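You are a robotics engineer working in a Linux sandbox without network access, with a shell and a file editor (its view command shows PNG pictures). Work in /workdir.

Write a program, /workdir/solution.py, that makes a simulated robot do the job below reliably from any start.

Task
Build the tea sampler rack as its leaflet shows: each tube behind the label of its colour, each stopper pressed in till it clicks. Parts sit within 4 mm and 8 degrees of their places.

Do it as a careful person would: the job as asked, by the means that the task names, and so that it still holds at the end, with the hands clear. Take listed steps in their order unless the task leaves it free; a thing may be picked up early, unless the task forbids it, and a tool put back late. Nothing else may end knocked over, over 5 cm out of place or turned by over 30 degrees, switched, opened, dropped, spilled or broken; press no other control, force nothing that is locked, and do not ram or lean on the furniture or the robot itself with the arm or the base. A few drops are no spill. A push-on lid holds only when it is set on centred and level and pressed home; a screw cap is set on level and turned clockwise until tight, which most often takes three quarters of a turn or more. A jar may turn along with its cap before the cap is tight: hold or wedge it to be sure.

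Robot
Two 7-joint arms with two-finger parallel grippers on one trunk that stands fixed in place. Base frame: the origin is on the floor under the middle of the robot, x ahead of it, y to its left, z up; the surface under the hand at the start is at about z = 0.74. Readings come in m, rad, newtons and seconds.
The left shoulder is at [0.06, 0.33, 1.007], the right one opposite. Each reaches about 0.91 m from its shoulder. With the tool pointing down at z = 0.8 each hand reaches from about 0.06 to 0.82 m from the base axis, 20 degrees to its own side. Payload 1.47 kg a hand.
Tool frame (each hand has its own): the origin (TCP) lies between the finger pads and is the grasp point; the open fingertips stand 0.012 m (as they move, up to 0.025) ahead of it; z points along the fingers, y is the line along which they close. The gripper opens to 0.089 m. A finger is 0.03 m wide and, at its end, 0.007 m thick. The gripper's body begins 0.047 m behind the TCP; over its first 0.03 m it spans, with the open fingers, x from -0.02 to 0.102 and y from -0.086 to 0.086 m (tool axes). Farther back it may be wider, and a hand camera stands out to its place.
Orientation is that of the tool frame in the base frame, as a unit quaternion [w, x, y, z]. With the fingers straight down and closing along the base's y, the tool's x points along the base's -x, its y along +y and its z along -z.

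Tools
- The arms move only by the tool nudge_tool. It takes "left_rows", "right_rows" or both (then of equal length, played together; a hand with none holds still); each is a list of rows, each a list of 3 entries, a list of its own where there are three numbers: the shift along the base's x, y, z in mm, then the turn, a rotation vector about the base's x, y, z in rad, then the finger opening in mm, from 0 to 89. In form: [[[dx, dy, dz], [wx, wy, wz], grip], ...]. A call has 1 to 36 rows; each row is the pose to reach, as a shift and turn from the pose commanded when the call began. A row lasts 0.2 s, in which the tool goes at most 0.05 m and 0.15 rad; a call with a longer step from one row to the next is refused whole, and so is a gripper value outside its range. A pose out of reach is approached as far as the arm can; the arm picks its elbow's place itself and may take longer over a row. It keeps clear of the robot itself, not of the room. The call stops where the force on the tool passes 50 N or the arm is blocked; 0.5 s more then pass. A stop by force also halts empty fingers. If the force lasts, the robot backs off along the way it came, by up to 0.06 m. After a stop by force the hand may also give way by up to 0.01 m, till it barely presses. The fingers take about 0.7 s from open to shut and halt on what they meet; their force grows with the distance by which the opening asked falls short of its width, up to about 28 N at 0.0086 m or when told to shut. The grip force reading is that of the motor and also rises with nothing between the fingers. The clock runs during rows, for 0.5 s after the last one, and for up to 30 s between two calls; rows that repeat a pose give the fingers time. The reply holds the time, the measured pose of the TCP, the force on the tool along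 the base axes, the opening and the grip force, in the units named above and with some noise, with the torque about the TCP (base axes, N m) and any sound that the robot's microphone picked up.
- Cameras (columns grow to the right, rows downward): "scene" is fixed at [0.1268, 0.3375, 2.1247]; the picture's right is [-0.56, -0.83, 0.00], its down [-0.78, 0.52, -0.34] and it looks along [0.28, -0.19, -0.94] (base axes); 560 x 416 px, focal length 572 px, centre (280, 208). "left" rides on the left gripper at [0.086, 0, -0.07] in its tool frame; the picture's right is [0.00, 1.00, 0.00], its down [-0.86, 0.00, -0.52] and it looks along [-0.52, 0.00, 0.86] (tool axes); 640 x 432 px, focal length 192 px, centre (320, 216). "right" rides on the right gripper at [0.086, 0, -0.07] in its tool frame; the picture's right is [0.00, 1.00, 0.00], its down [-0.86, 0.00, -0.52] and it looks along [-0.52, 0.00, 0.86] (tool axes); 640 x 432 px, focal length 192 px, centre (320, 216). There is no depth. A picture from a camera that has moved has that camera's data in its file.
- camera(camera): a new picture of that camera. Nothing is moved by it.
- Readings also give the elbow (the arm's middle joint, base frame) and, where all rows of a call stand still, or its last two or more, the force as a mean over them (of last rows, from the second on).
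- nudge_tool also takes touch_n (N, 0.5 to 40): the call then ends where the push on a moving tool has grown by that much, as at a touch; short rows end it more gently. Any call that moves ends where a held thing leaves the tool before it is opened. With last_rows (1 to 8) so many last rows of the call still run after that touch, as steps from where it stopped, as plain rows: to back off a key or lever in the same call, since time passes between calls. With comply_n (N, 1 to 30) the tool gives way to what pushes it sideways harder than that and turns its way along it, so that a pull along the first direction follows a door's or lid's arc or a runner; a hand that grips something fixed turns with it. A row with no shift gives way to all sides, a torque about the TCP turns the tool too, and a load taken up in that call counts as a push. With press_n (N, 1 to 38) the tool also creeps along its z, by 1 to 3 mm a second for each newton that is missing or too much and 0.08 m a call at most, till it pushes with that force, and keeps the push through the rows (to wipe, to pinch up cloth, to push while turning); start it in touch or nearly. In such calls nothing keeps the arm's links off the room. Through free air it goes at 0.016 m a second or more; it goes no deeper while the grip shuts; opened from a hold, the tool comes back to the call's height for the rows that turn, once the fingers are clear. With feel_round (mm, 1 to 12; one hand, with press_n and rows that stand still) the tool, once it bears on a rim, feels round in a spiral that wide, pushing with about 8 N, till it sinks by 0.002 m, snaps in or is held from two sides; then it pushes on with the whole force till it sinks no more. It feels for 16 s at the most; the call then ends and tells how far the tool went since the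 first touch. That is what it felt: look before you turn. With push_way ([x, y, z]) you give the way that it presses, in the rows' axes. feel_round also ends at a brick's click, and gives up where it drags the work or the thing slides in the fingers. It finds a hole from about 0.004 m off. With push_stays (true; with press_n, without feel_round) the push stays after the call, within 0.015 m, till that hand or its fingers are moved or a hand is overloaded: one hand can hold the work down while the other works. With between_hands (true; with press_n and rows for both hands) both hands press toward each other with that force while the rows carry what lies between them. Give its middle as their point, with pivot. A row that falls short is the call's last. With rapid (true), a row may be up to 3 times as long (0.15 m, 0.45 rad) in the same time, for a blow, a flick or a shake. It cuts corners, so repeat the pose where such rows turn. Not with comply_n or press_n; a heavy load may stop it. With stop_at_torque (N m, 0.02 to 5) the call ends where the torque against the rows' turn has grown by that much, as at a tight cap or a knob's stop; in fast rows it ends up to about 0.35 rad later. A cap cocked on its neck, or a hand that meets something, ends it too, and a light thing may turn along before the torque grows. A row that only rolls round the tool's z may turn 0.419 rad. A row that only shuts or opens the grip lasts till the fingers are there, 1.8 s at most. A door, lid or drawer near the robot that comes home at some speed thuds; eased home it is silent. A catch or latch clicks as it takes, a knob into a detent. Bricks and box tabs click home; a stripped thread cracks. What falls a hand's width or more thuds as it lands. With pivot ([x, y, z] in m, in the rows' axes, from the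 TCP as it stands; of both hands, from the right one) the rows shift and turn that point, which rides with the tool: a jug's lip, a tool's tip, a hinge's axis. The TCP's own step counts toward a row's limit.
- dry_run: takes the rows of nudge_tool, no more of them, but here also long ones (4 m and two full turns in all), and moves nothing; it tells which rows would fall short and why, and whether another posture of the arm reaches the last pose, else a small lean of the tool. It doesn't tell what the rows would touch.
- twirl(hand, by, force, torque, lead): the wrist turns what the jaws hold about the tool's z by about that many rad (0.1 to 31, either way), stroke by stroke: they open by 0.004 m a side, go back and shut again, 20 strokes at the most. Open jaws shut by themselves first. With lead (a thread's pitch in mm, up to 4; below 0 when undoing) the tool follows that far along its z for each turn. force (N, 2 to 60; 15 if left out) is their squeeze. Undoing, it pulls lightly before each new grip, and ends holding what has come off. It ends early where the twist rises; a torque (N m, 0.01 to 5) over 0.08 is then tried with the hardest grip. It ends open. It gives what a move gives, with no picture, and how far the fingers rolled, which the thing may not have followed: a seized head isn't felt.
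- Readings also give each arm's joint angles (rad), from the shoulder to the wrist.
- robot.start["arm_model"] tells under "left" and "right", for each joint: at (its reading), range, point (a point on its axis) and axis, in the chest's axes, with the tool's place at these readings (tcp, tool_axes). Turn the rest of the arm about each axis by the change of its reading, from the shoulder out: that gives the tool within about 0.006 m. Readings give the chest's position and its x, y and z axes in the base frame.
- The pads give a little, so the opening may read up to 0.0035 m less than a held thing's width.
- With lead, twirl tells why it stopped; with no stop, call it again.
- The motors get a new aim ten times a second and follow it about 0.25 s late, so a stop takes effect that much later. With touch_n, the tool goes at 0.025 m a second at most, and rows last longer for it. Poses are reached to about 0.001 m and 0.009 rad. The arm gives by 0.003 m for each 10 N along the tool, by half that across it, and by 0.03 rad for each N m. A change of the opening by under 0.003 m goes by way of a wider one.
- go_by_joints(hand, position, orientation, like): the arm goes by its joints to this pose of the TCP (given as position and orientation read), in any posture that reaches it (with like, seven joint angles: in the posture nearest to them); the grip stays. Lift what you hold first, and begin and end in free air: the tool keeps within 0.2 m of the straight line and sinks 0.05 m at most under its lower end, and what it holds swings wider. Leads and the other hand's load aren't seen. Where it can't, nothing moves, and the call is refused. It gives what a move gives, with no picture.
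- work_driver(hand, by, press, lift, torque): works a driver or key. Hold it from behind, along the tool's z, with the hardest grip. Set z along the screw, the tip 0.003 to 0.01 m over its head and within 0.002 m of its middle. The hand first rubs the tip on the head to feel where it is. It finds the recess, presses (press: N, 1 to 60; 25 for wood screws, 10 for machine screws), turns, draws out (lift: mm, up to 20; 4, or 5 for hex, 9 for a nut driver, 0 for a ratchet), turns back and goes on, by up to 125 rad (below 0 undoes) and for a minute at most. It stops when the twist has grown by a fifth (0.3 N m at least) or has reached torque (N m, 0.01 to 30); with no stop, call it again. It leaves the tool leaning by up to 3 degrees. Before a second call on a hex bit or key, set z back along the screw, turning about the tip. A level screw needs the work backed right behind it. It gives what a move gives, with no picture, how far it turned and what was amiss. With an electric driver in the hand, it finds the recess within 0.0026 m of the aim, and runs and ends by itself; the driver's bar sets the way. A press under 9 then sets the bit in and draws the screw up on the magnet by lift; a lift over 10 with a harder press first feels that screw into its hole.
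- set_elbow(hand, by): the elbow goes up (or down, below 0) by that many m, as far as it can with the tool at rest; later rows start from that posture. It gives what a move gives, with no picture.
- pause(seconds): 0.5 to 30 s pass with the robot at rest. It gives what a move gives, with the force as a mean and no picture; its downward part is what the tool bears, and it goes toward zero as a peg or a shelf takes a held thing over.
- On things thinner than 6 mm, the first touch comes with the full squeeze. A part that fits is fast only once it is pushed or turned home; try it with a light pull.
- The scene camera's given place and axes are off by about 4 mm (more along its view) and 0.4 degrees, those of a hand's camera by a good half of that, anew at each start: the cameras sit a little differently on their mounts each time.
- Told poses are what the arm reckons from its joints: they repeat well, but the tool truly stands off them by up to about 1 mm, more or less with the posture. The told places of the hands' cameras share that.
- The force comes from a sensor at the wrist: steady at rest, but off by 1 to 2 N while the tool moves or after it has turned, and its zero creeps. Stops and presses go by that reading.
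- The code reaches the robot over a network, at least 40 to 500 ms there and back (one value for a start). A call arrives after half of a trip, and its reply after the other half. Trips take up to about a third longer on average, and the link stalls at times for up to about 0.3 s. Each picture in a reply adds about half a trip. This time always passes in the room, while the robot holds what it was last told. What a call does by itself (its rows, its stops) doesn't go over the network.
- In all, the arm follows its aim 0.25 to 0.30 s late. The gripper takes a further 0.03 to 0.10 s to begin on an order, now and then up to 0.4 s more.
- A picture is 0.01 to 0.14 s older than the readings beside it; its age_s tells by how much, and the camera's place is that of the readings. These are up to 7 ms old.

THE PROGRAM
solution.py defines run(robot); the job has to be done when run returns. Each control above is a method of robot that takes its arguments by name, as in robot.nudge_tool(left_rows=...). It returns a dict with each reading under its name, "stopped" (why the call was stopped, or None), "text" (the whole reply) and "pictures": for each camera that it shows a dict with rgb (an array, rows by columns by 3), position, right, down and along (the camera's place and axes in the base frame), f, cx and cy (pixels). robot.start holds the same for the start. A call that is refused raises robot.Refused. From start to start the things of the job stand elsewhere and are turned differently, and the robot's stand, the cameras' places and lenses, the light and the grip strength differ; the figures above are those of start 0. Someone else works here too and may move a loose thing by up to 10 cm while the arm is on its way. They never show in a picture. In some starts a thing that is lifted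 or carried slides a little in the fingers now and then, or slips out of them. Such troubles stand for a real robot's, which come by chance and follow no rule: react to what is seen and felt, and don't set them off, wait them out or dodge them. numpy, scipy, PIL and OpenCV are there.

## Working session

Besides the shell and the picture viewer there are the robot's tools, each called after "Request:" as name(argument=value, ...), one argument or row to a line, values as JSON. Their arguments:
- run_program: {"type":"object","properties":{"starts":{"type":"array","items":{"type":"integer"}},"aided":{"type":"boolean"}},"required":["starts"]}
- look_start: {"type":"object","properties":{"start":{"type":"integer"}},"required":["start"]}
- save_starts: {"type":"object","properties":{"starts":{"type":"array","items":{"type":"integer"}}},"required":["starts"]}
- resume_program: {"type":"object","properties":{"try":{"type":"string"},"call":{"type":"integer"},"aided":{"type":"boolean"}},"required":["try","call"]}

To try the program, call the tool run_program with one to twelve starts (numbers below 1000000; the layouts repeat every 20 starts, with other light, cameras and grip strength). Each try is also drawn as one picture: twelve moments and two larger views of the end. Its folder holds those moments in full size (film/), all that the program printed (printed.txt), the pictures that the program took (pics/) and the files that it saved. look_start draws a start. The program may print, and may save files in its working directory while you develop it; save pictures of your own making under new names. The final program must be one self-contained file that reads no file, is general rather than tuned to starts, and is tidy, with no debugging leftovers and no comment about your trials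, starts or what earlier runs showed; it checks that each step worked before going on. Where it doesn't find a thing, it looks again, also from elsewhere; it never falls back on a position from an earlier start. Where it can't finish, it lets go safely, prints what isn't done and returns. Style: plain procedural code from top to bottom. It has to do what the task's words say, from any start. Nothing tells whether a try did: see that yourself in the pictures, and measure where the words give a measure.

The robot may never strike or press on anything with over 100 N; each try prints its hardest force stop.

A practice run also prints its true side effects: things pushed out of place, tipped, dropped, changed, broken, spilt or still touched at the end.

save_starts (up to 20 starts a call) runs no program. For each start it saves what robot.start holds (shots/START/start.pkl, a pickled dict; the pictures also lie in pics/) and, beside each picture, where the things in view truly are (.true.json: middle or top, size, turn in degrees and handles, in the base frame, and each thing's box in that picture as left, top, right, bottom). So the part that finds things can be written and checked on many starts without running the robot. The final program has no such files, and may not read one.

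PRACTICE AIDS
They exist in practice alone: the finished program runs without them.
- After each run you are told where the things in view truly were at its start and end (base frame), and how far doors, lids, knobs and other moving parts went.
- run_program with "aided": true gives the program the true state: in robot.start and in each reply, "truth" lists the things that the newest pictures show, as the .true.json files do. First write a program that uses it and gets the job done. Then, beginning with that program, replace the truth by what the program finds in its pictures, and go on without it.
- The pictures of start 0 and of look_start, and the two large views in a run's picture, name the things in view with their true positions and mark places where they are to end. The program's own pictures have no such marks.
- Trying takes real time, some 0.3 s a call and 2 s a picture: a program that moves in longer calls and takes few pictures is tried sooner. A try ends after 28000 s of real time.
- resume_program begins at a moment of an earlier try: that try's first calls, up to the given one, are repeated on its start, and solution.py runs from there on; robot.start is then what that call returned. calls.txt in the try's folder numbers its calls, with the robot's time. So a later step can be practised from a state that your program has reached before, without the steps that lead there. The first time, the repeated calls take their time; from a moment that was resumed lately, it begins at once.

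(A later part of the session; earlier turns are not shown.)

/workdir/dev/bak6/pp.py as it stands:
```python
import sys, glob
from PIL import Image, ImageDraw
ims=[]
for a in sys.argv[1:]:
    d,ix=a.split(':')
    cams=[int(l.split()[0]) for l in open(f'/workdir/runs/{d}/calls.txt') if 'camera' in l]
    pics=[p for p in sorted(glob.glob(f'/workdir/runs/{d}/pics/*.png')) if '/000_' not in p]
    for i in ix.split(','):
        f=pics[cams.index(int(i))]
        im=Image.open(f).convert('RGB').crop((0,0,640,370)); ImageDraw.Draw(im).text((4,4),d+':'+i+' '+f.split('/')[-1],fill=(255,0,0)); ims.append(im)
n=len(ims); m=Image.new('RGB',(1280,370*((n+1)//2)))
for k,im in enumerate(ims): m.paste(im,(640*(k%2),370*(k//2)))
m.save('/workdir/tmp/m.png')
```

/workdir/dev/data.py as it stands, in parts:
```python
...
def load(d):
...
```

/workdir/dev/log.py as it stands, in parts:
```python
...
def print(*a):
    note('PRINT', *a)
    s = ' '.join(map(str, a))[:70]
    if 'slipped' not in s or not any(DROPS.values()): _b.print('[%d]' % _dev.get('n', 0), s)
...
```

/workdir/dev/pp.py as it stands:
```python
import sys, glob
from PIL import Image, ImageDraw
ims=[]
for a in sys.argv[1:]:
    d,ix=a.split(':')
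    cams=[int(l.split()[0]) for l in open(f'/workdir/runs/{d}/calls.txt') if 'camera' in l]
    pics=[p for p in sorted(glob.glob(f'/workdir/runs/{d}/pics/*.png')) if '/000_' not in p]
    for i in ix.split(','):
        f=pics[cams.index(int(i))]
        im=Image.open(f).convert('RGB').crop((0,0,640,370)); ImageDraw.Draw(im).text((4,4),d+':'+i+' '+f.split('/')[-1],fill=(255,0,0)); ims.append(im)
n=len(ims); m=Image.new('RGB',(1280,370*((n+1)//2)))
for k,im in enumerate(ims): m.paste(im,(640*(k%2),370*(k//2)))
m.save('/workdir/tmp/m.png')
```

Request:
run_program(
  starts=[300,301,302,303,304,305,306,307,308,309],
  aided=false,
)

```text
start 300: the program ran to its end; ended at 503 s after 231 calls; force stops 0; side effects: none; picture: runs/024_start300/film.png
truly, at the start (base frame, m): slate rack foot middle [0.411, 0.01, 0.751], turned 65.0 degrees; rack post middle [0.35, -0.17, 0.779], turned -60.0 degrees; rack post middle [0.424, -0.317, 0.779], turned -94.0 degrees; rack rail middle [0.568, -0.015, 0.745], turned -102.0 degrees; red sample tube middle [0.511, 0.231, 0.803], turned -115.0 degrees; cream sample tube middle [0.473, 0.281, 0.803], turned -115.0 degrees; green sample tube middle [0.537, 0.285, 0.803], turned -115.0 degrees; yellow sample tube middle [0.498, 0.336, 0.803], turned -115.0 degrees; blue sample tube middle [0.562, 0.34, 0.803], turned -115.0 degrees; tube stopper middle [0.524, -0.195, 0.752], turned -99.0 degrees; tube stopper middle [0.435, -0.274, 0.752], turned -54.0 degrees; tube stopper middle [0.628, -0.283, 0.752], turned -85.0 degrees; tube stopper middle [0.454, -0.208, 0.752], turned -98.0 degrees; tube stopper middle [0.603, -0.347, 0.752], turned -106.0 degrees; filling block middle [0.511, 0.297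, 0.754], turned -115.0 degrees; leaflet middle [0.779, 0.234, 0.873], turned -94.0 degrees
truly, at the end (base frame, m): slate rack foot middle [0.412, 0.01, 0.751], turned 65.0 degrees; rack post middle [0.462, 0.117, 0.787], turned 2.0 degrees; rack post middle [0.361, -0.098, 0.787], turned -59.0 degrees; rack rail middle [0.411, 0.01, 0.817], turned -115.0 degrees; red sample tube middle [0.376, -0.067, 0.805], turned -116.0 degrees; cream sample tube middle [0.393, -0.028, 0.805], turned -106.0 degrees; green sample tube middle [0.412, 0.01, 0.805], turned -123.0 degrees; yellow sample tube middle [0.429, 0.048, 0.805], turned -115.0 degrees; blue sample tube middle [0.446, 0.086, 0.805], turned -115.0 degrees; tube stopper middle [0.412, 0.01, 0.864], turned -140.0 degrees; tube stopper middle [0.376, -0.067, 0.864], turned -94.0 degrees; tube stopper middle [0.446, 0.086, 0.864], turned 163.0 degrees; tube stopper middle [0.393, -0.028, 0.864], turned -138.0 degrees; tube stopper middle [0.429, 0.048, 0.864], turned 168.0 degrees
The rack is built.

start 301: the program ran to its end; ended at 535 s after 240 calls; force stops 0; side effects: none; picture: runs/024_start301/film.png
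truly, at the start (base frame, m): slate rack foot middle [0.275, 0.074, 0.751], turned 94.0 degrees; rack post middle [0.336, -0.245, 0.779], turned -96.0 degrees; rack post middle [0.272, -0.291, 0.779], turned -74.0 degrees; rack rail middle [0.447, -0.151, 0.745], turned -68.0 degrees; red sample tube middle [0.472, 0.156, 0.803], turned -71.0 degrees; cream sample tube middle [0.409, 0.165, 0.803], turned -71.0 degrees; green sample tube middle [0.452, 0.212, 0.803], turned -71.0 degrees; yellow sample tube middle [0.39, 0.222, 0.803], turned -71.0 degrees; blue sample tube middle [0.432, 0.269, 0.803], turned -71.0 degrees; tube stopper middle [0.339, -0.333, 0.752], turned -110.0 degrees; tube stopper middle [0.402, -0.353, 0.752], turned 72.0 degrees; tube stopper middle [0.319, -0.448, 0.752], turned 97.0 degrees; tube stopper middle [0.499, -0.351, 0.752], turned -84.0 degrees; tube stopper middle [0.371, -0.473, 0.752], turned -82.0 degrees; filling block middle [0.426, 0.203, 0.754], turned -71.0 degrees; leaflet middle [0.681, -0.32, 0.873], turned 90.0 degrees
truly, at the end (base frame, m): slate rack foot middle [0.275, 0.074, 0.751], turned 94.0 degrees; rack post middle [0.285, -0.043, 0.787], turned -62.0 degrees; rack post middle [0.267, 0.192, 0.787], turned 21.0 degrees; rack rail middle [0.276, 0.075, 0.817], turned -85.0 degrees; red sample tube middle [0.282, -0.009, 0.805], turned -85.0 degrees; cream sample tube middle [0.279, 0.032, 0.805], turned -85.0 degrees; green sample tube middle [0.276, 0.074, 0.805], turned -85.0 degrees; yellow sample tube middle [0.273, 0.116, 0.805], turned -85.0 degrees; blue sample tube middle [0.269, 0.158, 0.805], turned -86.0 degrees; tube stopper middle [0.273, 0.116, 0.864], turned -106.0 degrees; tube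 stopper middle [0.282, -0.009, 0.864], turned 77.0 degrees; tube stopper middle [0.276, 0.074, 0.864], turned 116.0 degrees; tube stopper middle [0.269, 0.158, 0.864], turned -140.0 degrees; tube stopper middle [0.279, 0.032, 0.864], turned 13.0 degrees; filling block middle [0.426, 0.203, 0.754], turned -71.0 degrees; leaflet middle [0.681, -0.32, 0.873], turned 90.0 degrees
The rack is built.

start 302: the program ran to its end; ended at 519 s after 236 calls; force stops 0; side effects: none; picture: runs/024_start302/film.png
truly, at the start (base frame, m): slate rack foot middle [0.352, -0.031, 0.751], turned 128.0 degrees; rack post middle [0.388, -0.216, 0.779], turned -82.0 degrees; rack post middle [0.306, -0.33, 0.779], turned -117.0 degrees; rack rail middle [0.532, -0.119, 0.745], turned -92.0 degrees; red sample tube middle [0.453, 0.224, 0.803], turned -78.0 degrees; cream sample tube middle [0.392, 0.241, 0.803], turned -78.0 degrees; green sample tube middle [0.441, 0.282, 0.803], turned -78.0 degrees; yellow sample tube middle [0.38, 0.3, 0.803], turned -78.0 degrees; blue sample tube middle [0.428, 0.341, 0.803], turned -78.0 degrees; tube stopper middle [0.367, -0.266, 0.752], turned -78.0 degrees; tube stopper middle [0.446, -0.227, 0.752], turned -105.0 degrees; tube stopper middle [0.413, -0.44, 0.752], turned 156.0 degrees; tube stopper middle [0.439, -0.313, 0.752], turned -115.0 degrees; tube stopper middle [0.478, -0.401, 0.752], turned -54.0 degrees; leaflet middle [0.681, -0.27, 0.873], turned 90.0 degrees; filling block middle [0.413, 0.277, 0.754], turned -78.0 degrees
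truly, at the end (base frame, m): slate rack foot middle [0.352, -0.031, 0.751], turned 128.0 degrees; rack post middle [0.28, 0.062, 0.787], turned 174.0 degrees; rack rail middle [0.353, -0.031, 0.817], turned -52.0 degrees; red sample tube middle [0.404, -0.097, 0.805], turned -52.0 degrees; cream sample tube middle [0.379, -0.064, 0.805], turned -52.0 degrees; green sample tube middle [0.353, -0.031, 0.805], turned -52.0 degrees; yellow sample tube middle [0.327, 0.003, 0.805], turned -52.0 degrees; blue sample tube middle [0.302, 0.036, 0.805], turned -52.0 degrees; tube stopper middle [0.353, -0.031, 0.864], turned -55.0 degrees; tube stopper middle [0.327, 0.003, 0.864], turned -112.0 degrees; tube stopper middle [0.404, -0.097, 0.864], turned -151.0 degrees; tube stopper middle [0.379, -0.064, 0.864], turned -77.0 degrees; tube stopper middle [0.302, 0.036, 0.864], turned -17.0 degrees; filling block middle [0.414, 0.277, 0.754], turned -78.0 degrees; leaflet middle [0.681, -0.27, 0.873], turned 90.0 degrees; mini tea cake middle [0.4, 0.74, 0.75], turned -75.0 degrees
The rack is built.

start 303: the program ran to its end; ended at 534 s after 233 calls; force stops 0; side effects: none; picture: runs/024_start303/film.png
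truly, at the start (base frame, m): slate rack foot middle [0.387, 0.004, 0.751], turned -108.0 degrees; rack post middle [0.295, -0.212, 0.779], turned -74.0 degrees; rack post middle [0.394, -0.172, 0.779], turned -59.0 degrees; rack rail middle [0.529, -0.029, 0.745], turned -88.0 degrees; red sample tube middle [0.538, 0.246, 0.803], turned -88.0 degrees; cream sample tube middle [0.482, 0.274, 0.803], turned -88.0 degrees; green sample tube middle [0.537, 0.305, 0.803], turned -88.0 degrees; yellow sample tube middle [0.48, 0.334, 0.803], turned -88.0 degrees; blue sample tube middle [0.535, 0.365, 0.803], turned -88.0 degrees; tube stopper middle [0.399, -0.224, 0.752], turned -57.0 degrees; tube stopper middle [0.464, -0.178, 0.752], turned -69.0 degrees; tube stopper middle [0.542, -0.288, 0.752], turned -121.0 degrees; tube stopper middle [0.34, -0.299, 0.752], turned -103.0 degrees; tube stopper middle [0.402, -0.301, 0.752], turned -152.0 degrees; leaflet middle [0.681, -0.22, 0.873], turned 90.0 degrees; filling block middle [0.509, 0.305, 0.754], turned -88.0 degrees
truly, at the end (base frame, m): slate rack foot middle [0.387, 0.004, 0.751], turned -108.0 degrees; rack post middle [0.351, -0.109, 0.787], turned -61.0 degrees; rack rail middle [0.388, 0.003, 0.817], turned -108.0 degrees; red sample tube middle [0.413, 0.083, 0.805], turned -108.0 degrees; cream sample tube middle [0.401, 0.043, 0.805], turned -108.0 degrees; green sample tube middle [0.388, 0.004, 0.805], turned -108.0 degrees; yellow sample tube middle [0.375, -0.036, 0.805], turned -108.0 degrees; blue sample tube middle [0.362, -0.076, 0.805], turned -108.0 degrees; tube stopper middle [0.401, 0.043, 0.864], turned -75.0 degrees; tube stopper middle [0.375, -0.036, 0.864], turned -117.0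 degrees; tube stopper middle [0.362, -0.076, 0.864], turned 147.0 degrees; tube stopper middle [0.388, 0.004, 0.864], turned -137.0 degrees; tube stopper middle [0.413, 0.083, 0.864], turned -170.0 degrees; filling block middle [0.509, 0.305, 0.754], turned -88.0 degrees; leaflet middle [0.707, 0.221, 0.873], turned -93.0 degrees
The rack is built.

start 304: the program ran to its end; ended at 489 s after 231 calls; force stops 0; side effects: none; picture: runs/024_start304/film.png
truly, at the start (base frame, m): slate rack foot middle [0.459, -0.027, 0.751], turned 108.0 degrees; rack post middle [0.385, -0.218, 0.779], turned -98.0 degrees; rack post middle [0.395, -0.296, 0.779], turned -111.0 degrees; rack rail middle [0.61, -0.025, 0.745], turned -81.0 degrees; red sample tube middle [0.438, 0.196, 0.803], turned -96.0 degrees; cream sample tube middle [0.385, 0.232, 0.803], turned -96.0 degrees; green sample tube middle [0.444, 0.256, 0.803], turned -96.0 degrees; yellow sample tube middle [0.392, 0.292, 0.803], turned -96.0 degrees; blue sample tube middle [0.45, 0.315, 0.803], turned -96.0 degrees; tube stopper middle [0.475, -0.263, 0.752], turned -179.0 degrees; tube stopper middle [0.45, -0.327, 0.752], turned -114.0 degrees; tube stopper middle [0.52, -0.281, 0.752], turned -84.0 degrees; tube stopper middle [0.592, -0.31, 0.752], turned -88.0 degrees; tube stopper middle [0.613, -0.356, 0.752], turned -92.0 degrees; filling block middle [0.416, 0.259, 0.754], turned -96.0 degrees; leaflet middle [0.793, 0.217, 0.873], turned -84.0 degrees
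truly, at the end (base frame, m): slate rack foot middle [0.459, -0.027, 0.751], turned 108.0 degrees; rack post middle [0.423, 0.085, 0.787], turned 147.0 degrees; rack rail middle [0.459, -0.027, 0.817], turned -72.0 degrees; red sample tube middle [0.485, -0.107, 0.805], turned -72.0 degrees; cream sample tube middle [0.472, -0.067, 0.805], turned -73.0 degrees; green sample tube middle [0.459, -0.027, 0.805], turned -73.0 degrees; yellow sample tube middle [0.447, 0.013, 0.805], turned -73.0 degrees; blue sample tube middle [0.434, 0.053, 0.805], turned -72.0 degrees; tube stopper middle [0.472, -0.067, 0.864], turned 154.0 degrees; tube stopper middle [0.485, -0.107, 0.864], turned -96.0 degrees; tube stopper middle [0.459, -0.027, 0.864], turned -83.0 degrees; tube stopper middle [0.447, 0.013, 0.864], turned -56.0 degrees; tube stopper middle [0.434, 0.053, 0.864], turned -134.0 degrees; filling block middle [0.416, 0.259, 0.754], turned -96.0 degrees; leaflet middle [0.781, -0.27, 0.873], turned 90.0 degrees
The rack is built.

start 305: the program ran to its end; ended at 475 s after 230 calls; force stops 0; side effects: none; picture: runs/024_start305/film.png
truly, at the start (base frame, m): slate rack foot middle [0.391, 0.014, 0.751], turned 124.0 degrees; rack post middle [0.37, -0.167, 0.779], turned -92.0 degrees; rack post middle [0.283, -0.231, 0.779], turned -66.0 degrees; rack rail middle [0.534, 0.304, 0.745], turned 87.0 degrees; red sample tube middle [0.44, 0.271, 0.803], turned -56.0 degrees; cream sample tube middle [0.376, 0.265, 0.803], turned -56.0 degrees; green sample tube middle [0.406, 0.321, 0.803], turned -56.0 degrees; yellow sample tube middle [0.343, 0.315, 0.803], turned -56.0 degrees; blue sample tube middle [0.373, 0.371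, 0.803], turned -56.0 degrees; tube stopper middle [0.555, -0.146, 0.752], turned -69.0 degrees; tube stopper middle [0.373, -0.257, 0.752], turned -113.0 degrees; tube stopper middle [0.547, -0.328, 0.752], turned -98.0 degrees; tube stopper middle [0.482, -0.181, 0.752], turned -94.0 degrees; tube stopper middle [0.54, -0.203, 0.752], turned -95.0 degrees; filling block middle [0.383, 0.306, 0.754], turned -56.0 degrees; leaflet middle [0.729, 0.28, 0.873], turned -92.0 degrees
truly, at the end (base frame, m): slate rack foot middle [0.391, 0.014, 0.751], turned 124.0 degrees; rack post middle [0.457, -0.085, 0.787], turned -89.0 degrees; rack post middle [0.325, 0.111, 0.787], turned -167.0 degrees; rack rail middle [0.39, 0.013, 0.817], turned 124.0 degrees; red sample tube middle [0.438, -0.055, 0.805], turned -56.0 degrees; cream sample tube middle [0.414, -0.022, 0.805], turned -47.0 degrees; green sample tube middle [0.39, 0.013, 0.805], turned -48.0 degrees; yellow sample tube middle [0.367, 0.049, 0.805], turned -56.0 degrees; blue sample tube middle [0.343, 0.083, 0.805], turned -46.0 degrees; tube stopper middle [0.343, 0.083, 0.864], turned -111.0 degrees; tube stopper middle [0.438, -0.055, 0.864], turned -93.0 degrees; tube stopper middle [0.367, 0.049, 0.864], turned -139.0 degrees; tube stopper middle [0.414, -0.022, 0.864], turned -105.0 degrees; tube stopper middle [0.39, 0.013, 0.864], turned -135.0 degrees; leaflet middle [0.731, -0.17, 0.873], turned 90.0 degrees; filling block middle [0.383, 0.306, 0.754], turned -56.0 degrees
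The rack is built.

start 306: the program ran to its end; ended at 484 s after 231 calls; force stops 0; side effects: none; picture: runs/024_start306/film.png
truly, at the start (base frame, m): slate rack foot middle [0.37, -0.037, 0.751], turned -103.0 degrees; rack post middle [0.347, -0.227, 0.779], turned -113.0 degrees; rack post middle [0.256, -0.229, 0.779], turned -52.0 degrees; rack rail middle [0.525, -0.002, 0.745], turned 99.0 degrees; red sample tube middle [0.335, 0.223, 0.803], turned -74.0 degrees; cream sample tube middle [0.273, 0.236, 0.803], turned -74.0 degrees; green sample tube middle [0.318, 0.281, 0.803], turned -74.0 degrees; yellow sample tube middle [0.256, 0.294, 0.803], turned -74.0 degrees; blue sample tube middle [0.301, 0.338, 0.803], turned -74.0 degrees; tube stopper middle [0.393, -0.233, 0.752], turned -105.0 degrees; tube stopper middle [0.387, -0.28, 0.752], turned -92.0 degrees; tube stopper middle [0.331, -0.378, 0.752], turned -137.0 degrees; tube stopper middle [0.531, -0.277, 0.752], turned -85.0 degrees; tube stopper middle [0.533, -0.223, 0.752], turned -75.0 degrees; filling block middle [0.291, 0.273, 0.754], turned -74.0 degrees; leaflet middle [0.681, -0.22, 0.873], turned 90.0 degrees
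truly, at the end (base frame, m): slate rack foot middle [0.37, -0.037, 0.751], turned -103.0 degrees; rack post middle [0.396, 0.078, 0.787], turned -81.0 degrees; rack post middle [0.343, -0.152, 0.787], turned -50.0 degrees; rack rail middle [0.371, -0.037, 0.817], turned 77.0 degrees; red sample tube middle [0.389, 0.045, 0.805], turned -104.0 degrees; cream sample tube middle [0.38, 0.004, 0.805], turned -103.0 degrees; green sample tube middle [0.37, -0.037, 0.805], turned -103.0 degrees; yellow sample tube middle [0.361, -0.078, 0.805], turned -103.0 degrees; blue sample tube middle [0.351, -0.119, 0.805], turned -103.0 degrees; tube stopper middle [0.389, 0.045, 0.864], turned -103.0 degrees; tube stopper middle [0.38, 0.004, 0.864], turned -120.0 degrees; tube stopper middle [0.37, -0.037, 0.864], turned -151.0 degrees; tube stopper middle [0.361, -0.078, 0.864], turned -143.0 degrees; tube stopper middle [0.351, -0.119, 0.864], turned -162.0 degrees; filling block middle [0.291, 0.273, 0.754], turned -74.0 degrees; leaflet middle [0.681, 0.26, 0.873], turned -89.0 degrees
The rack is built.

start 307: the program ran to its end; ended at 529 s after 253 calls; force stops 0; side effects: none; picture: runs/024_start307/film.png
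truly, at the start (base frame, m): slate rack foot middle [0.343, -0.094, 0.751], turned -86.0 degrees; rack post middle [0.255, -0.279, 0.779], turned -126.0 degrees; rack post middle [0.244, -0.342, 0.779], turned -71.0 degrees; rack rail middle [0.525, -0.138, 0.745], turned 83.0 degrees; red sample tube middle [0.494, 0.048, 0.803], turned -115.0 degrees; cream sample tube middle [0.456, 0.099, 0.803], turned -115.0 degrees; green sample tube middle [0.519, 0.103, 0.803], turned -115.0 degrees; yellow sample tube middle [0.481, 0.153, 0.803], turned -115.0 degrees; blue sample tube middle [0.544, 0.157, 0.803], turned -115.0 degrees; tube stopper middle [0.302, -0.291, 0.752], turned 6.0 degrees; tube stopper middle [0.521, -0.344, 0.752], turned -95.0 degrees; tube stopper middle [0.321, -0.338, 0.752], turned -93.0 degrees; tube stopper middle [0.452, -0.316, 0.752], turned -111.0 degrees; tube stopper middle [0.398, -0.325, 0.752], turned -127.0 degrees; filling block middle [0.494, 0.114, 0.754], turned -115.0 degrees; leaflet middle [0.72, 0.177, 0.873], turned -90.0 degrees
truly, at the end (base frame, m): slate rack foot middle [0.343, -0.094, 0.751], turned -86.0 degrees; rack post middle [0.336, 0.023, 0.787], turned 88.0 degrees; rack rail middle [0.343, -0.094, 0.817], turned 94.0 degrees; red sample tube middle [0.338, -0.01, 0.805], turned -86.0 degrees; cream sample tube middle [0.34, -0.052, 0.805], turned -86.0 degrees; green sample tube middle [0.343, -0.094, 0.805], turned -86.0 degrees; yellow sample tube middle [0.346, -0.136, 0.805], turned -87.0 degrees; blue sample tube middle [0.348, -0.178, 0.805], turned -86.0 degrees; tube stopper middle [0.346, -0.136, 0.864], turned -6.0 degrees; tube stopper middle [0.348, -0.178, 0.864], turned -70.0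 degrees; tube stopper middle [0.343, -0.094, 0.864], turned -104.0 degrees; tube stopper middle [0.34, -0.052, 0.864], turned -107.0 degrees; tube stopper middle [0.338, -0.01, 0.864], turned -78.0 degrees; filling block middle [0.494, 0.114, 0.754], turned -115.0 degrees; mini tea cake middle [0.4, 0.74, 0.75], turned -75.0 degrees
Trouble: the stopper is not between the fingers.
The rack is built.

start 308: the program ran to its end; ended at 485 s after 231 calls; force stops 0; side effects: none; picture: runs/024_start308/film.png
truly, at the start (base frame, m): slate rack foot middle [0.454, -0.099, 0.751], turned -104.0 degrees; rack post middle [0.342, -0.321, 0.779], turned -93.0 degrees; rack post middle [0.451, -0.304, 0.779], turned -113.0 degrees; rack rail middle [0.28, -0.16, 0.745], turned 92.0 degrees; red sample tube middle [0.39, 0.135, 0.803], turned -113.0 degrees; cream sample tube middle [0.35, 0.185, 0.803], turned -113.0 degrees; green sample tube middle [0.414, 0.191, 0.803], turned -113.0 degrees; yellow sample tube middle [0.374, 0.24, 0.803], turned -113.0 degrees; blue sample tube middle [0.437, 0.246, 0.803], turned -113.0 degrees; tube stopper middle [0.404, -0.283, 0.752], turned 49.0 degrees; tube stopper middle [0.29, -0.34, 0.752], turned -117.0 degrees; tube stopper middle [0.359, -0.376, 0.752], turned -97.0 degrees; tube stopper middle [0.412, -0.4, 0.752], turned -83.0 degrees; tube stopper middle [0.516, -0.321, 0.752], turned -94.0 degrees; leaflet middle [0.681, -0.32, 0.873], turned 90.0 degrees; filling block middle [0.388, 0.201, 0.754], turned -113.0 degrees
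truly, at the end (base frame, m): slate rack foot middle [0.454, -0.099, 0.751], turned -104.0 degrees; rack post middle [0.426, -0.213, 0.787], turned -77.0 degrees; rack post middle [0.482, 0.016, 0.787], turned -52.0 degrees; rack rail middle [0.454, -0.099, 0.817], turned 76.0 degrees; red sample tube middle [0.474, -0.017, 0.805], turned -104.0 degrees; cream sample tube middle [0.463, -0.058, 0.805], turned -104.0 degrees; green sample tube middle [0.454, -0.099, 0.805], turned -104.0 degrees; yellow sample tube middle [0.444, -0.139, 0.805], turned -103.0 degrees; blue sample tube middle [0.434, -0.181, 0.805], turned -104.0 degrees; tube stopper middle [0.444, -0.139, 0.864], turned -143.0 degrees; tube stopper middle [0.454, -0.099, 0.864], turned -131.0 degrees; tube stopper middle [0.463, -0.058, 0.864], turned -111.0 degrees; tube stopper middle [0.474, -0.017, 0.864], turned -24.0 degrees; tube stopper middle [0.434, -0.181, 0.864], turned 177.0 degrees; filling block middle [0.388, 0.201, 0.754], turned -113.0 degrees; leaflet middle [0.71, 0.169, 0.873], turned -94.0 degrees
The rack is built.

start 309: the program ran to its end; ended at 1079 s after 410 calls; force stops 0; side effects: none; picture: runs/024_start309/film.png
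truly, at the start (base frame, m): slate rack foot middle [0.502, 0.043, 0.751], turned 55.0 degrees; rack post middle [0.519, -0.126, 0.779], turned -104.0 degrees; rack post middle [0.496, -0.219, 0.779], turned -84.0 degrees; rack rail middle [0.657, 0.111, 0.745], turned -91.0 degrees; red sample tube middle [0.456, 0.289, 0.803], turned -125.0 degrees; cream sample tube middle [0.427, 0.345, 0.803], turned -125.0 degrees; green sample tube middle [0.491, 0.338, 0.803], turned -125.0 degrees; yellow sample tube middle [0.462, 0.395, 0.803], turned -125.0 degrees; blue sample tube middle [0.525, 0.388, 0.803], turned -125.0 degrees; tube stopper middle [0.691, -0.072, 0.752], turned -126.0 degrees; tube stopper middle [0.551, -0.179, 0.752], turned -72.0 degrees; tube stopper middle [0.446, -0.271, 0.752], turned 177.0 degrees; tube stopper middle [0.677, -0.139, 0.752], turned -56.0 degrees; tube stopper middle [0.644, -0.247, 0.752], turned -100.0 degrees; filling block middle [0.468, 0.354, 0.754], turned -125.0 degrees; leaflet middle [0.809, 0.401, 0.873], turned -92.0 degrees
truly, at the end (base frame, m): slate rack foot middle [0.502, 0.043, 0.751], turned 55.0 degrees; rack post middle [0.569, 0.14, 0.787], turned -62.0 degrees; rack post middle [0.435, -0.054, 0.787], turned -59.0 degrees; rack rail middle [0.503, 0.044, 0.817], turned 55.0 degrees; red sample tube middle [0.454, -0.026, 0.805], turned -125.0 degrees; cream sample tube middle [0.478, 0.009, 0.805], turned -125.0 degrees; green sample tube middle [0.503, 0.044, 0.805], turned 40.0 degrees; yellow sample tube middle [0.526, 0.078, 0.805], turned 61.0 degrees; blue sample tube middle [0.55, 0.113, 0.805], turned 55.0 degrees; tube stopper middle [0.55, 0.113, 0.864], turned 125.0 degrees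; tube stopper middle [0.478, 0.009, 0.864], turned -157.0 degrees; tube stopper middle [0.454, -0.026, 0.864], turned 112.0 degrees; tube stopper middle [0.526, 0.078, 0.864], turned -165.0 degrees; tube stopper middle [0.503, 0.044, 0.864], turned -154.0 degrees; leaflet middle [0.831, -0.12, 0.873], turned 90.0 degrees
Trouble: the left hand fell short of its goal (stopped in row 17 (left hand): the force on the tool changed by as much as was asked; the commanded pose now lies on the row's line, as far along as the tool got).
Trouble: the tube does not go in.
Trouble: the stopper slipped out of the fingers.
The rack is built.
```

```bash
cd /workdir; cmp solution.py dev/final_v4.py && echo same; cat > dev/ends.py <<'E'
import sys, glob
from PIL import Image, ImageDraw
ds=sys.argv[1:]
m=Image.new('RGB',(1440,300*len(ds)))
for r,d in enumerate(ds):
    for c,f in enumerate(sorted(glob.glob(f'/workdir/runs/{d}/pics/*.png'))[-3:]):
        im=Image.open(f).convert('RGB').crop((60,0,580,325)).resize((480,300),Image.LANCZOS); ImageDraw.Draw(im).text((4,4),d,fill=(255,0,0)); m.paste(im,(480*c,300*r))
m.save('/workdir/tmp/m.png')
E
python3 dev/ends.py 024_start302 024_start303 024_start304 024_start307 024_start309; awk '{printf "%s:%d:%s ", $1, $2, substr($4,1,1)}' runs/024_start309/calls.txt | cut -c330-4000
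```

```text
same
:109:n 44:112:n 45:112:c 46:117:n 47:117:c 48:118:n 49:120:n 50:125:n 51:126:n 52:127:c 53:129:n 54:131:n 55:133:n 56:137:n 57:138:n 58:140:n 59:141:c 60:146:n 61:151:n 62:155:n 63:155:c 64:160:n 65:163:n 66:164:n 67:168:n 68:168:c 69:171:n 70:171:c 71:175:n 72:178:n 73:178:c 74:181:n 75:182:c 76:187:n 77:191:n 78:191:c 79:194:n 80:195:c 81:198:n 82:198:c 83:210:n 84:211:c 85:214:n 86:214:c 87:218:n 88:218:c 89:227:n 90:231:n 91:235:n 92:235:c 93:237:s 94:241:n 95:242:c 96:244:n 97:245:n 98:252:n 99:254:n 100:254:c 101:257:n 102:259:n 103:262:n 104:263:n 105:265:n 106:266:c 107:269:n 108:270:n 109:270:c 110:274:n 111:275:c 112:276:n 113:278:n 114:284:n 115:285:n 116:286:c 117:288:n 118:295:n 119:297:n 120:299:n 121:299:c 122:303:n 123:304:n 124:304:c 125:308:n 126:308:c 127:311:n 128:312:n 129:319:n 130:322:n 131:322:c 132:324:n 133:332:n 134:333:n 135:335:n 136:335:c 137:339:n 138:340:n 139:341:c 140:345:n 141:345:c 142:346:n 143:348:n 144:354:n 145:357:n 146:357:c 147:359:n 148:367:n 149:368:n 150:386:n 151:389:n 152:394:n 153:396:n 154:399:n 155:400:n 156:402:n 157:405:n 158:406:c 159:409:n 160:409:c 161:412:n 162:416:n 163:416:c 164:419:n 165:420:c 166:422:n 167:426:n 168:427:c 169:430:n 170:430:c 171:433:n 172:433:c 173:467:n 174:467:c 175:470:n 176:471:c 177:474:n 178:474:c 179:488:n 180:489:n 181:490:c 182:494:n 183:494:c 184:496:n 185:497:n 186:503:n 187:506:n 188:506:c 189:508:n 190:515:n 191:517:n 192:535:n 193:537:n 194:538:n 195:539:c 196:545:n 197:546:n 198:547:n 199:547:c 200:551:n 201:552:c 202:553:n 203:555:n 204:561:n 205:563:n 206:566:n 207:566:c 208:568:n 209:575:n 210:577:n 211:579:n 212:581:n 213:581:c 214:587:n 215:588:n 216:590:n 217:590:c 218:594:n 219:594:c 220:596:n 221:598:n 222:603:n 223:605:n 224:608:n 225:608:c 226:610:n 227:617:n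 228:619:n 229:621:n 230:623:n 231:625:n 232:625:c 233:631:n 234:632:n 235:636:n 236:641:n 237:641:c 238:644:n 239:644:c 240:646:n 241:647:n 242:650:n 243:651:n 244:654:n 245:657:n 246:658:c 247:660:n 248:661:c 249:664:n 250:667:n 251:667:c 252:670:n 253:670:c 254:674:n 255:674:c 256:677:n 257:677:c 258:681:n 259:681:c 260:714:n 261:716:s 262:720:n 263:720:c 264:723:n 265:724:c 266:727:n 267:727:c 268:755:n 269:761:n 270:761:c 271:770:n 272:770:c 273:772:n 274:773:n 275:778:n 276:781:n 277:783:n 278:786:n 279:787:n 280:789:n 281:792:n 282:795:n 283:795:c 284:799:n 285:799:c 286:802:n 287:803:c 288:815:n 289:821:n 290:821:c 291:823:s 292:826:n 293:826:c 294:828:n 295:829:n 296:832:n 297:834:n 298:836:n 299:839:n 300:841:n 301:842:n 302:846:n 303:848:n 304:849:c 305:852:n 306:852:c 307:856:n 308:856:c 309:864:n 310:869:n 311:870:c 312:871:s 313:874:n 314:874:c 315:876:n 316:878:n 317:883:n 318:883:c 319:885:n 320:887:n 321:889:n 322:891:n 323:893:n 324:894:n 325:895:n 326:900:n 327:902:n 328:904:n 329:904:c 330:908:n 331:913:n 332:913:c 333:915:s 334:918:n 335:918:c 336:919:n 337:921:n 338:926:n 339:927:n 340:928:c 341:930:n 342:932:n 343:934:n 344:936:n 345:937:n 346:939:n 347:940:n 348:945:n 349:947:n 350:948:n 351:949:c 352:952:n 353:957:n 354:958:c 355:959:s 356:962:n 357:962:c 358:964:n 359:966:n 360:972:n 361:973:n 362:974:c 363:976:n 364:978:n 365:980:n 366:982:n 367:983:n 368:983:c 369:989:n 370:994:n 371:994:c 372:995:s 373:998:n 374:999:c 375:1000:n 376:1002:n 377:1007:n 378:1009:n 379:1009:c 380:1011:n 381:1014:n 382:1015:n 383:1017:n 384:1017:c 385:1022:n 386:1027:n 387:1027:c 388:1029:s 389:1032:n 390:1032:c 391:1034:n 392:1035:n 393:1040:n 394:1042:n 395:1042:c 396:1044:n 397:1046:n 398:1049:n 399:1050:n 400:1052:n 401:1052:c 402:1057:n 403:1059:s 404:1063:n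 405:1063:c 406:1066:n 407:1066:c 408:1070:n 409:1070:c 410:1078:n 
```

View /workdir/tmp/m.png

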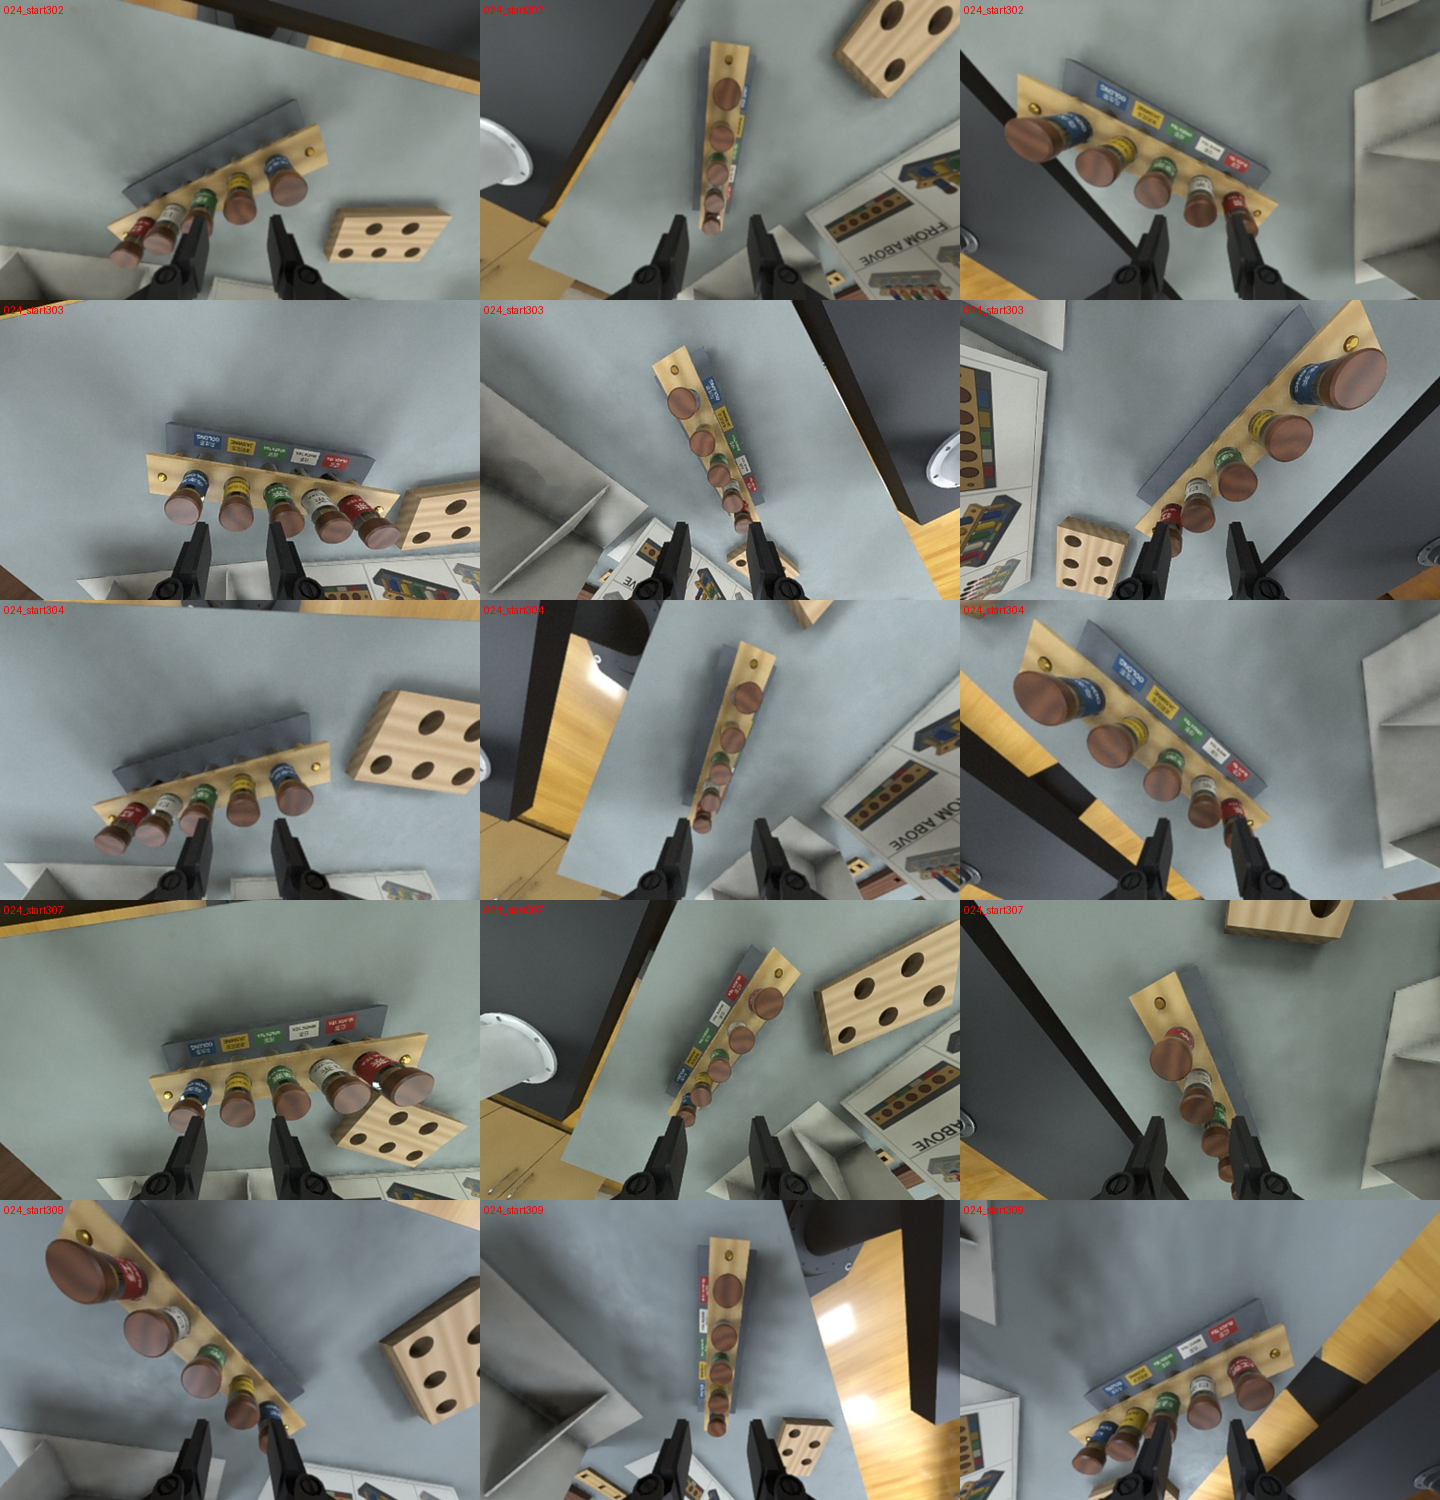

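```bash
cd /workdir; python3 dev/pp.py 024_start309:63,92,146,188,239,264; python3 - <<'E'
import json,glob,numpy as np
d='024_start309'
cams=[int(l.split()[0]) for l in open(f'/workdir/runs/{d}/calls.txt') if 'camera' in l]
js=[p for p in sorted(glob.glob(f'/workdir/runs/{d}/pics/*.json')) if '/000_' not in p]
for i in (63,92,116,131,146,188,195,207,225):
    j=json.load(open(js[cams.index(i)])); a=np.array(j['along']); h=a[:2]/np.linalg.norm(a[:2])
    print(i,js[cams.index(i)].split('/')[-1],(np.array(j['position'][:2])+0.086*h).round(4),round(j['position'][2]-0.07,4),round(np.degrees(np.arctan2(h[1],h[0])),1),'down',np.round(a[2],4),'right z',j['right'][2])
E
```

```text
63 081_left.json [0.6585 0.1113] 0.8363 89.1 down -0.8539 right z -0.0
92 116_left.json [0.6752 0.1521] 0.836 -89.7 down -0.8556 right z 0.0104
116 144_left.json [ 0.4541 -0.025 ] 0.9436 55.7 down -0.8549 right z 0.0098
131 161_left.json [0.4775 0.0091] 0.9432 55.3 down -0.8556 right z 0.0119
146 177_left.json [0.5019 0.043 ] 0.9442 55.6 down -0.8549 right z 0.0101
188 225_left.json [0.5037 0.0436] 0.9449 -124.9 down -0.8594 right z 0.0064
195 233_left.json [0.5029 0.0468] 0.9083 -124.8 down -0.8565 right z 0.0072
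207 246_left.json [0.5283 0.0772] 0.9432 -124.8 down -0.857 right z 0.0071
225 265_left.json [0.5526 0.1121] 0.9449 -124.5 down -0.857 right z 0.0089Traceback (most recent call last):
  File "/workdir/dev/pp.py", line 9, in <module>
    f=pics[cams.index(int(i))]
           ~~~~~~~~~~^^^^^^^^
ValueError: 264 is not in list
```

View /workdir/tmp/m.png

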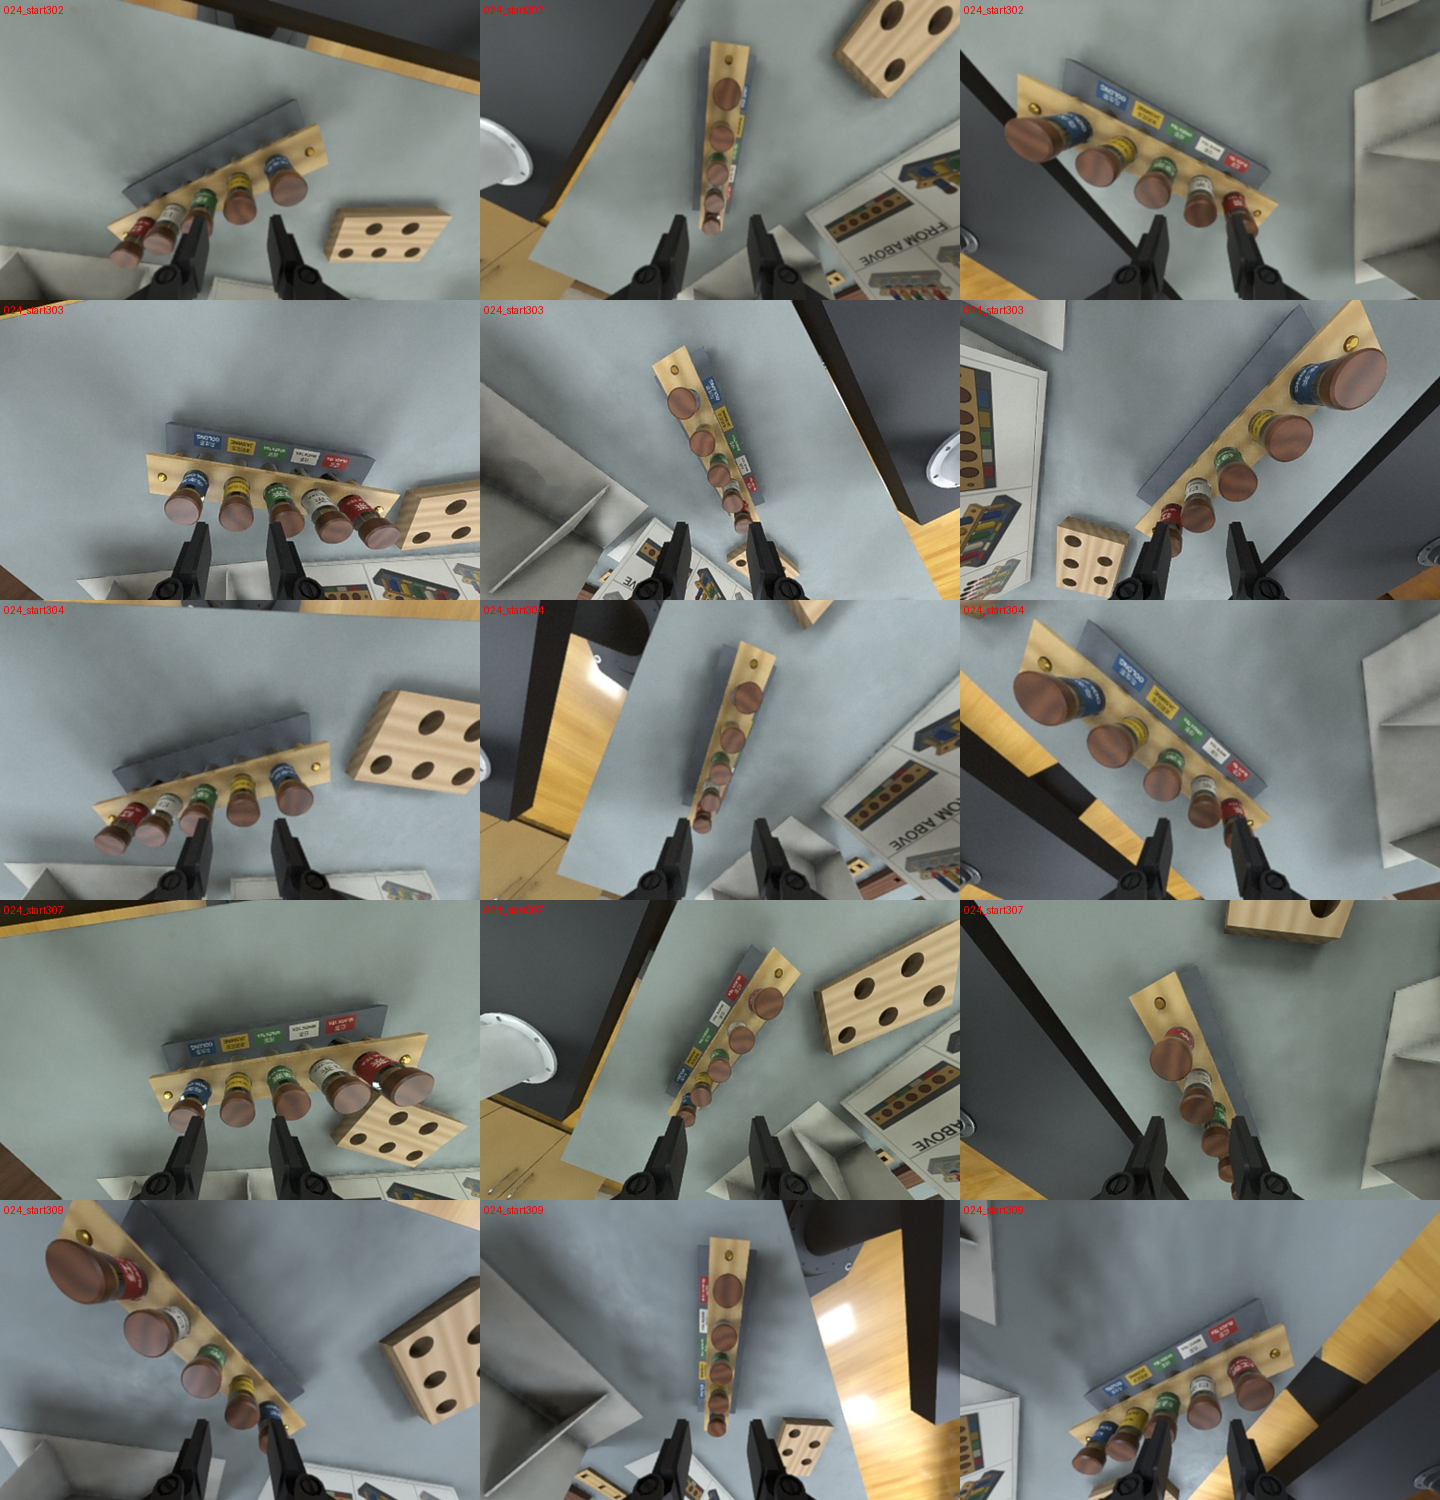

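```bash
cd /workdir; python3 dev/pp.py 024_start309:146,188,239,265 && echo ok
```

```text
ok
```

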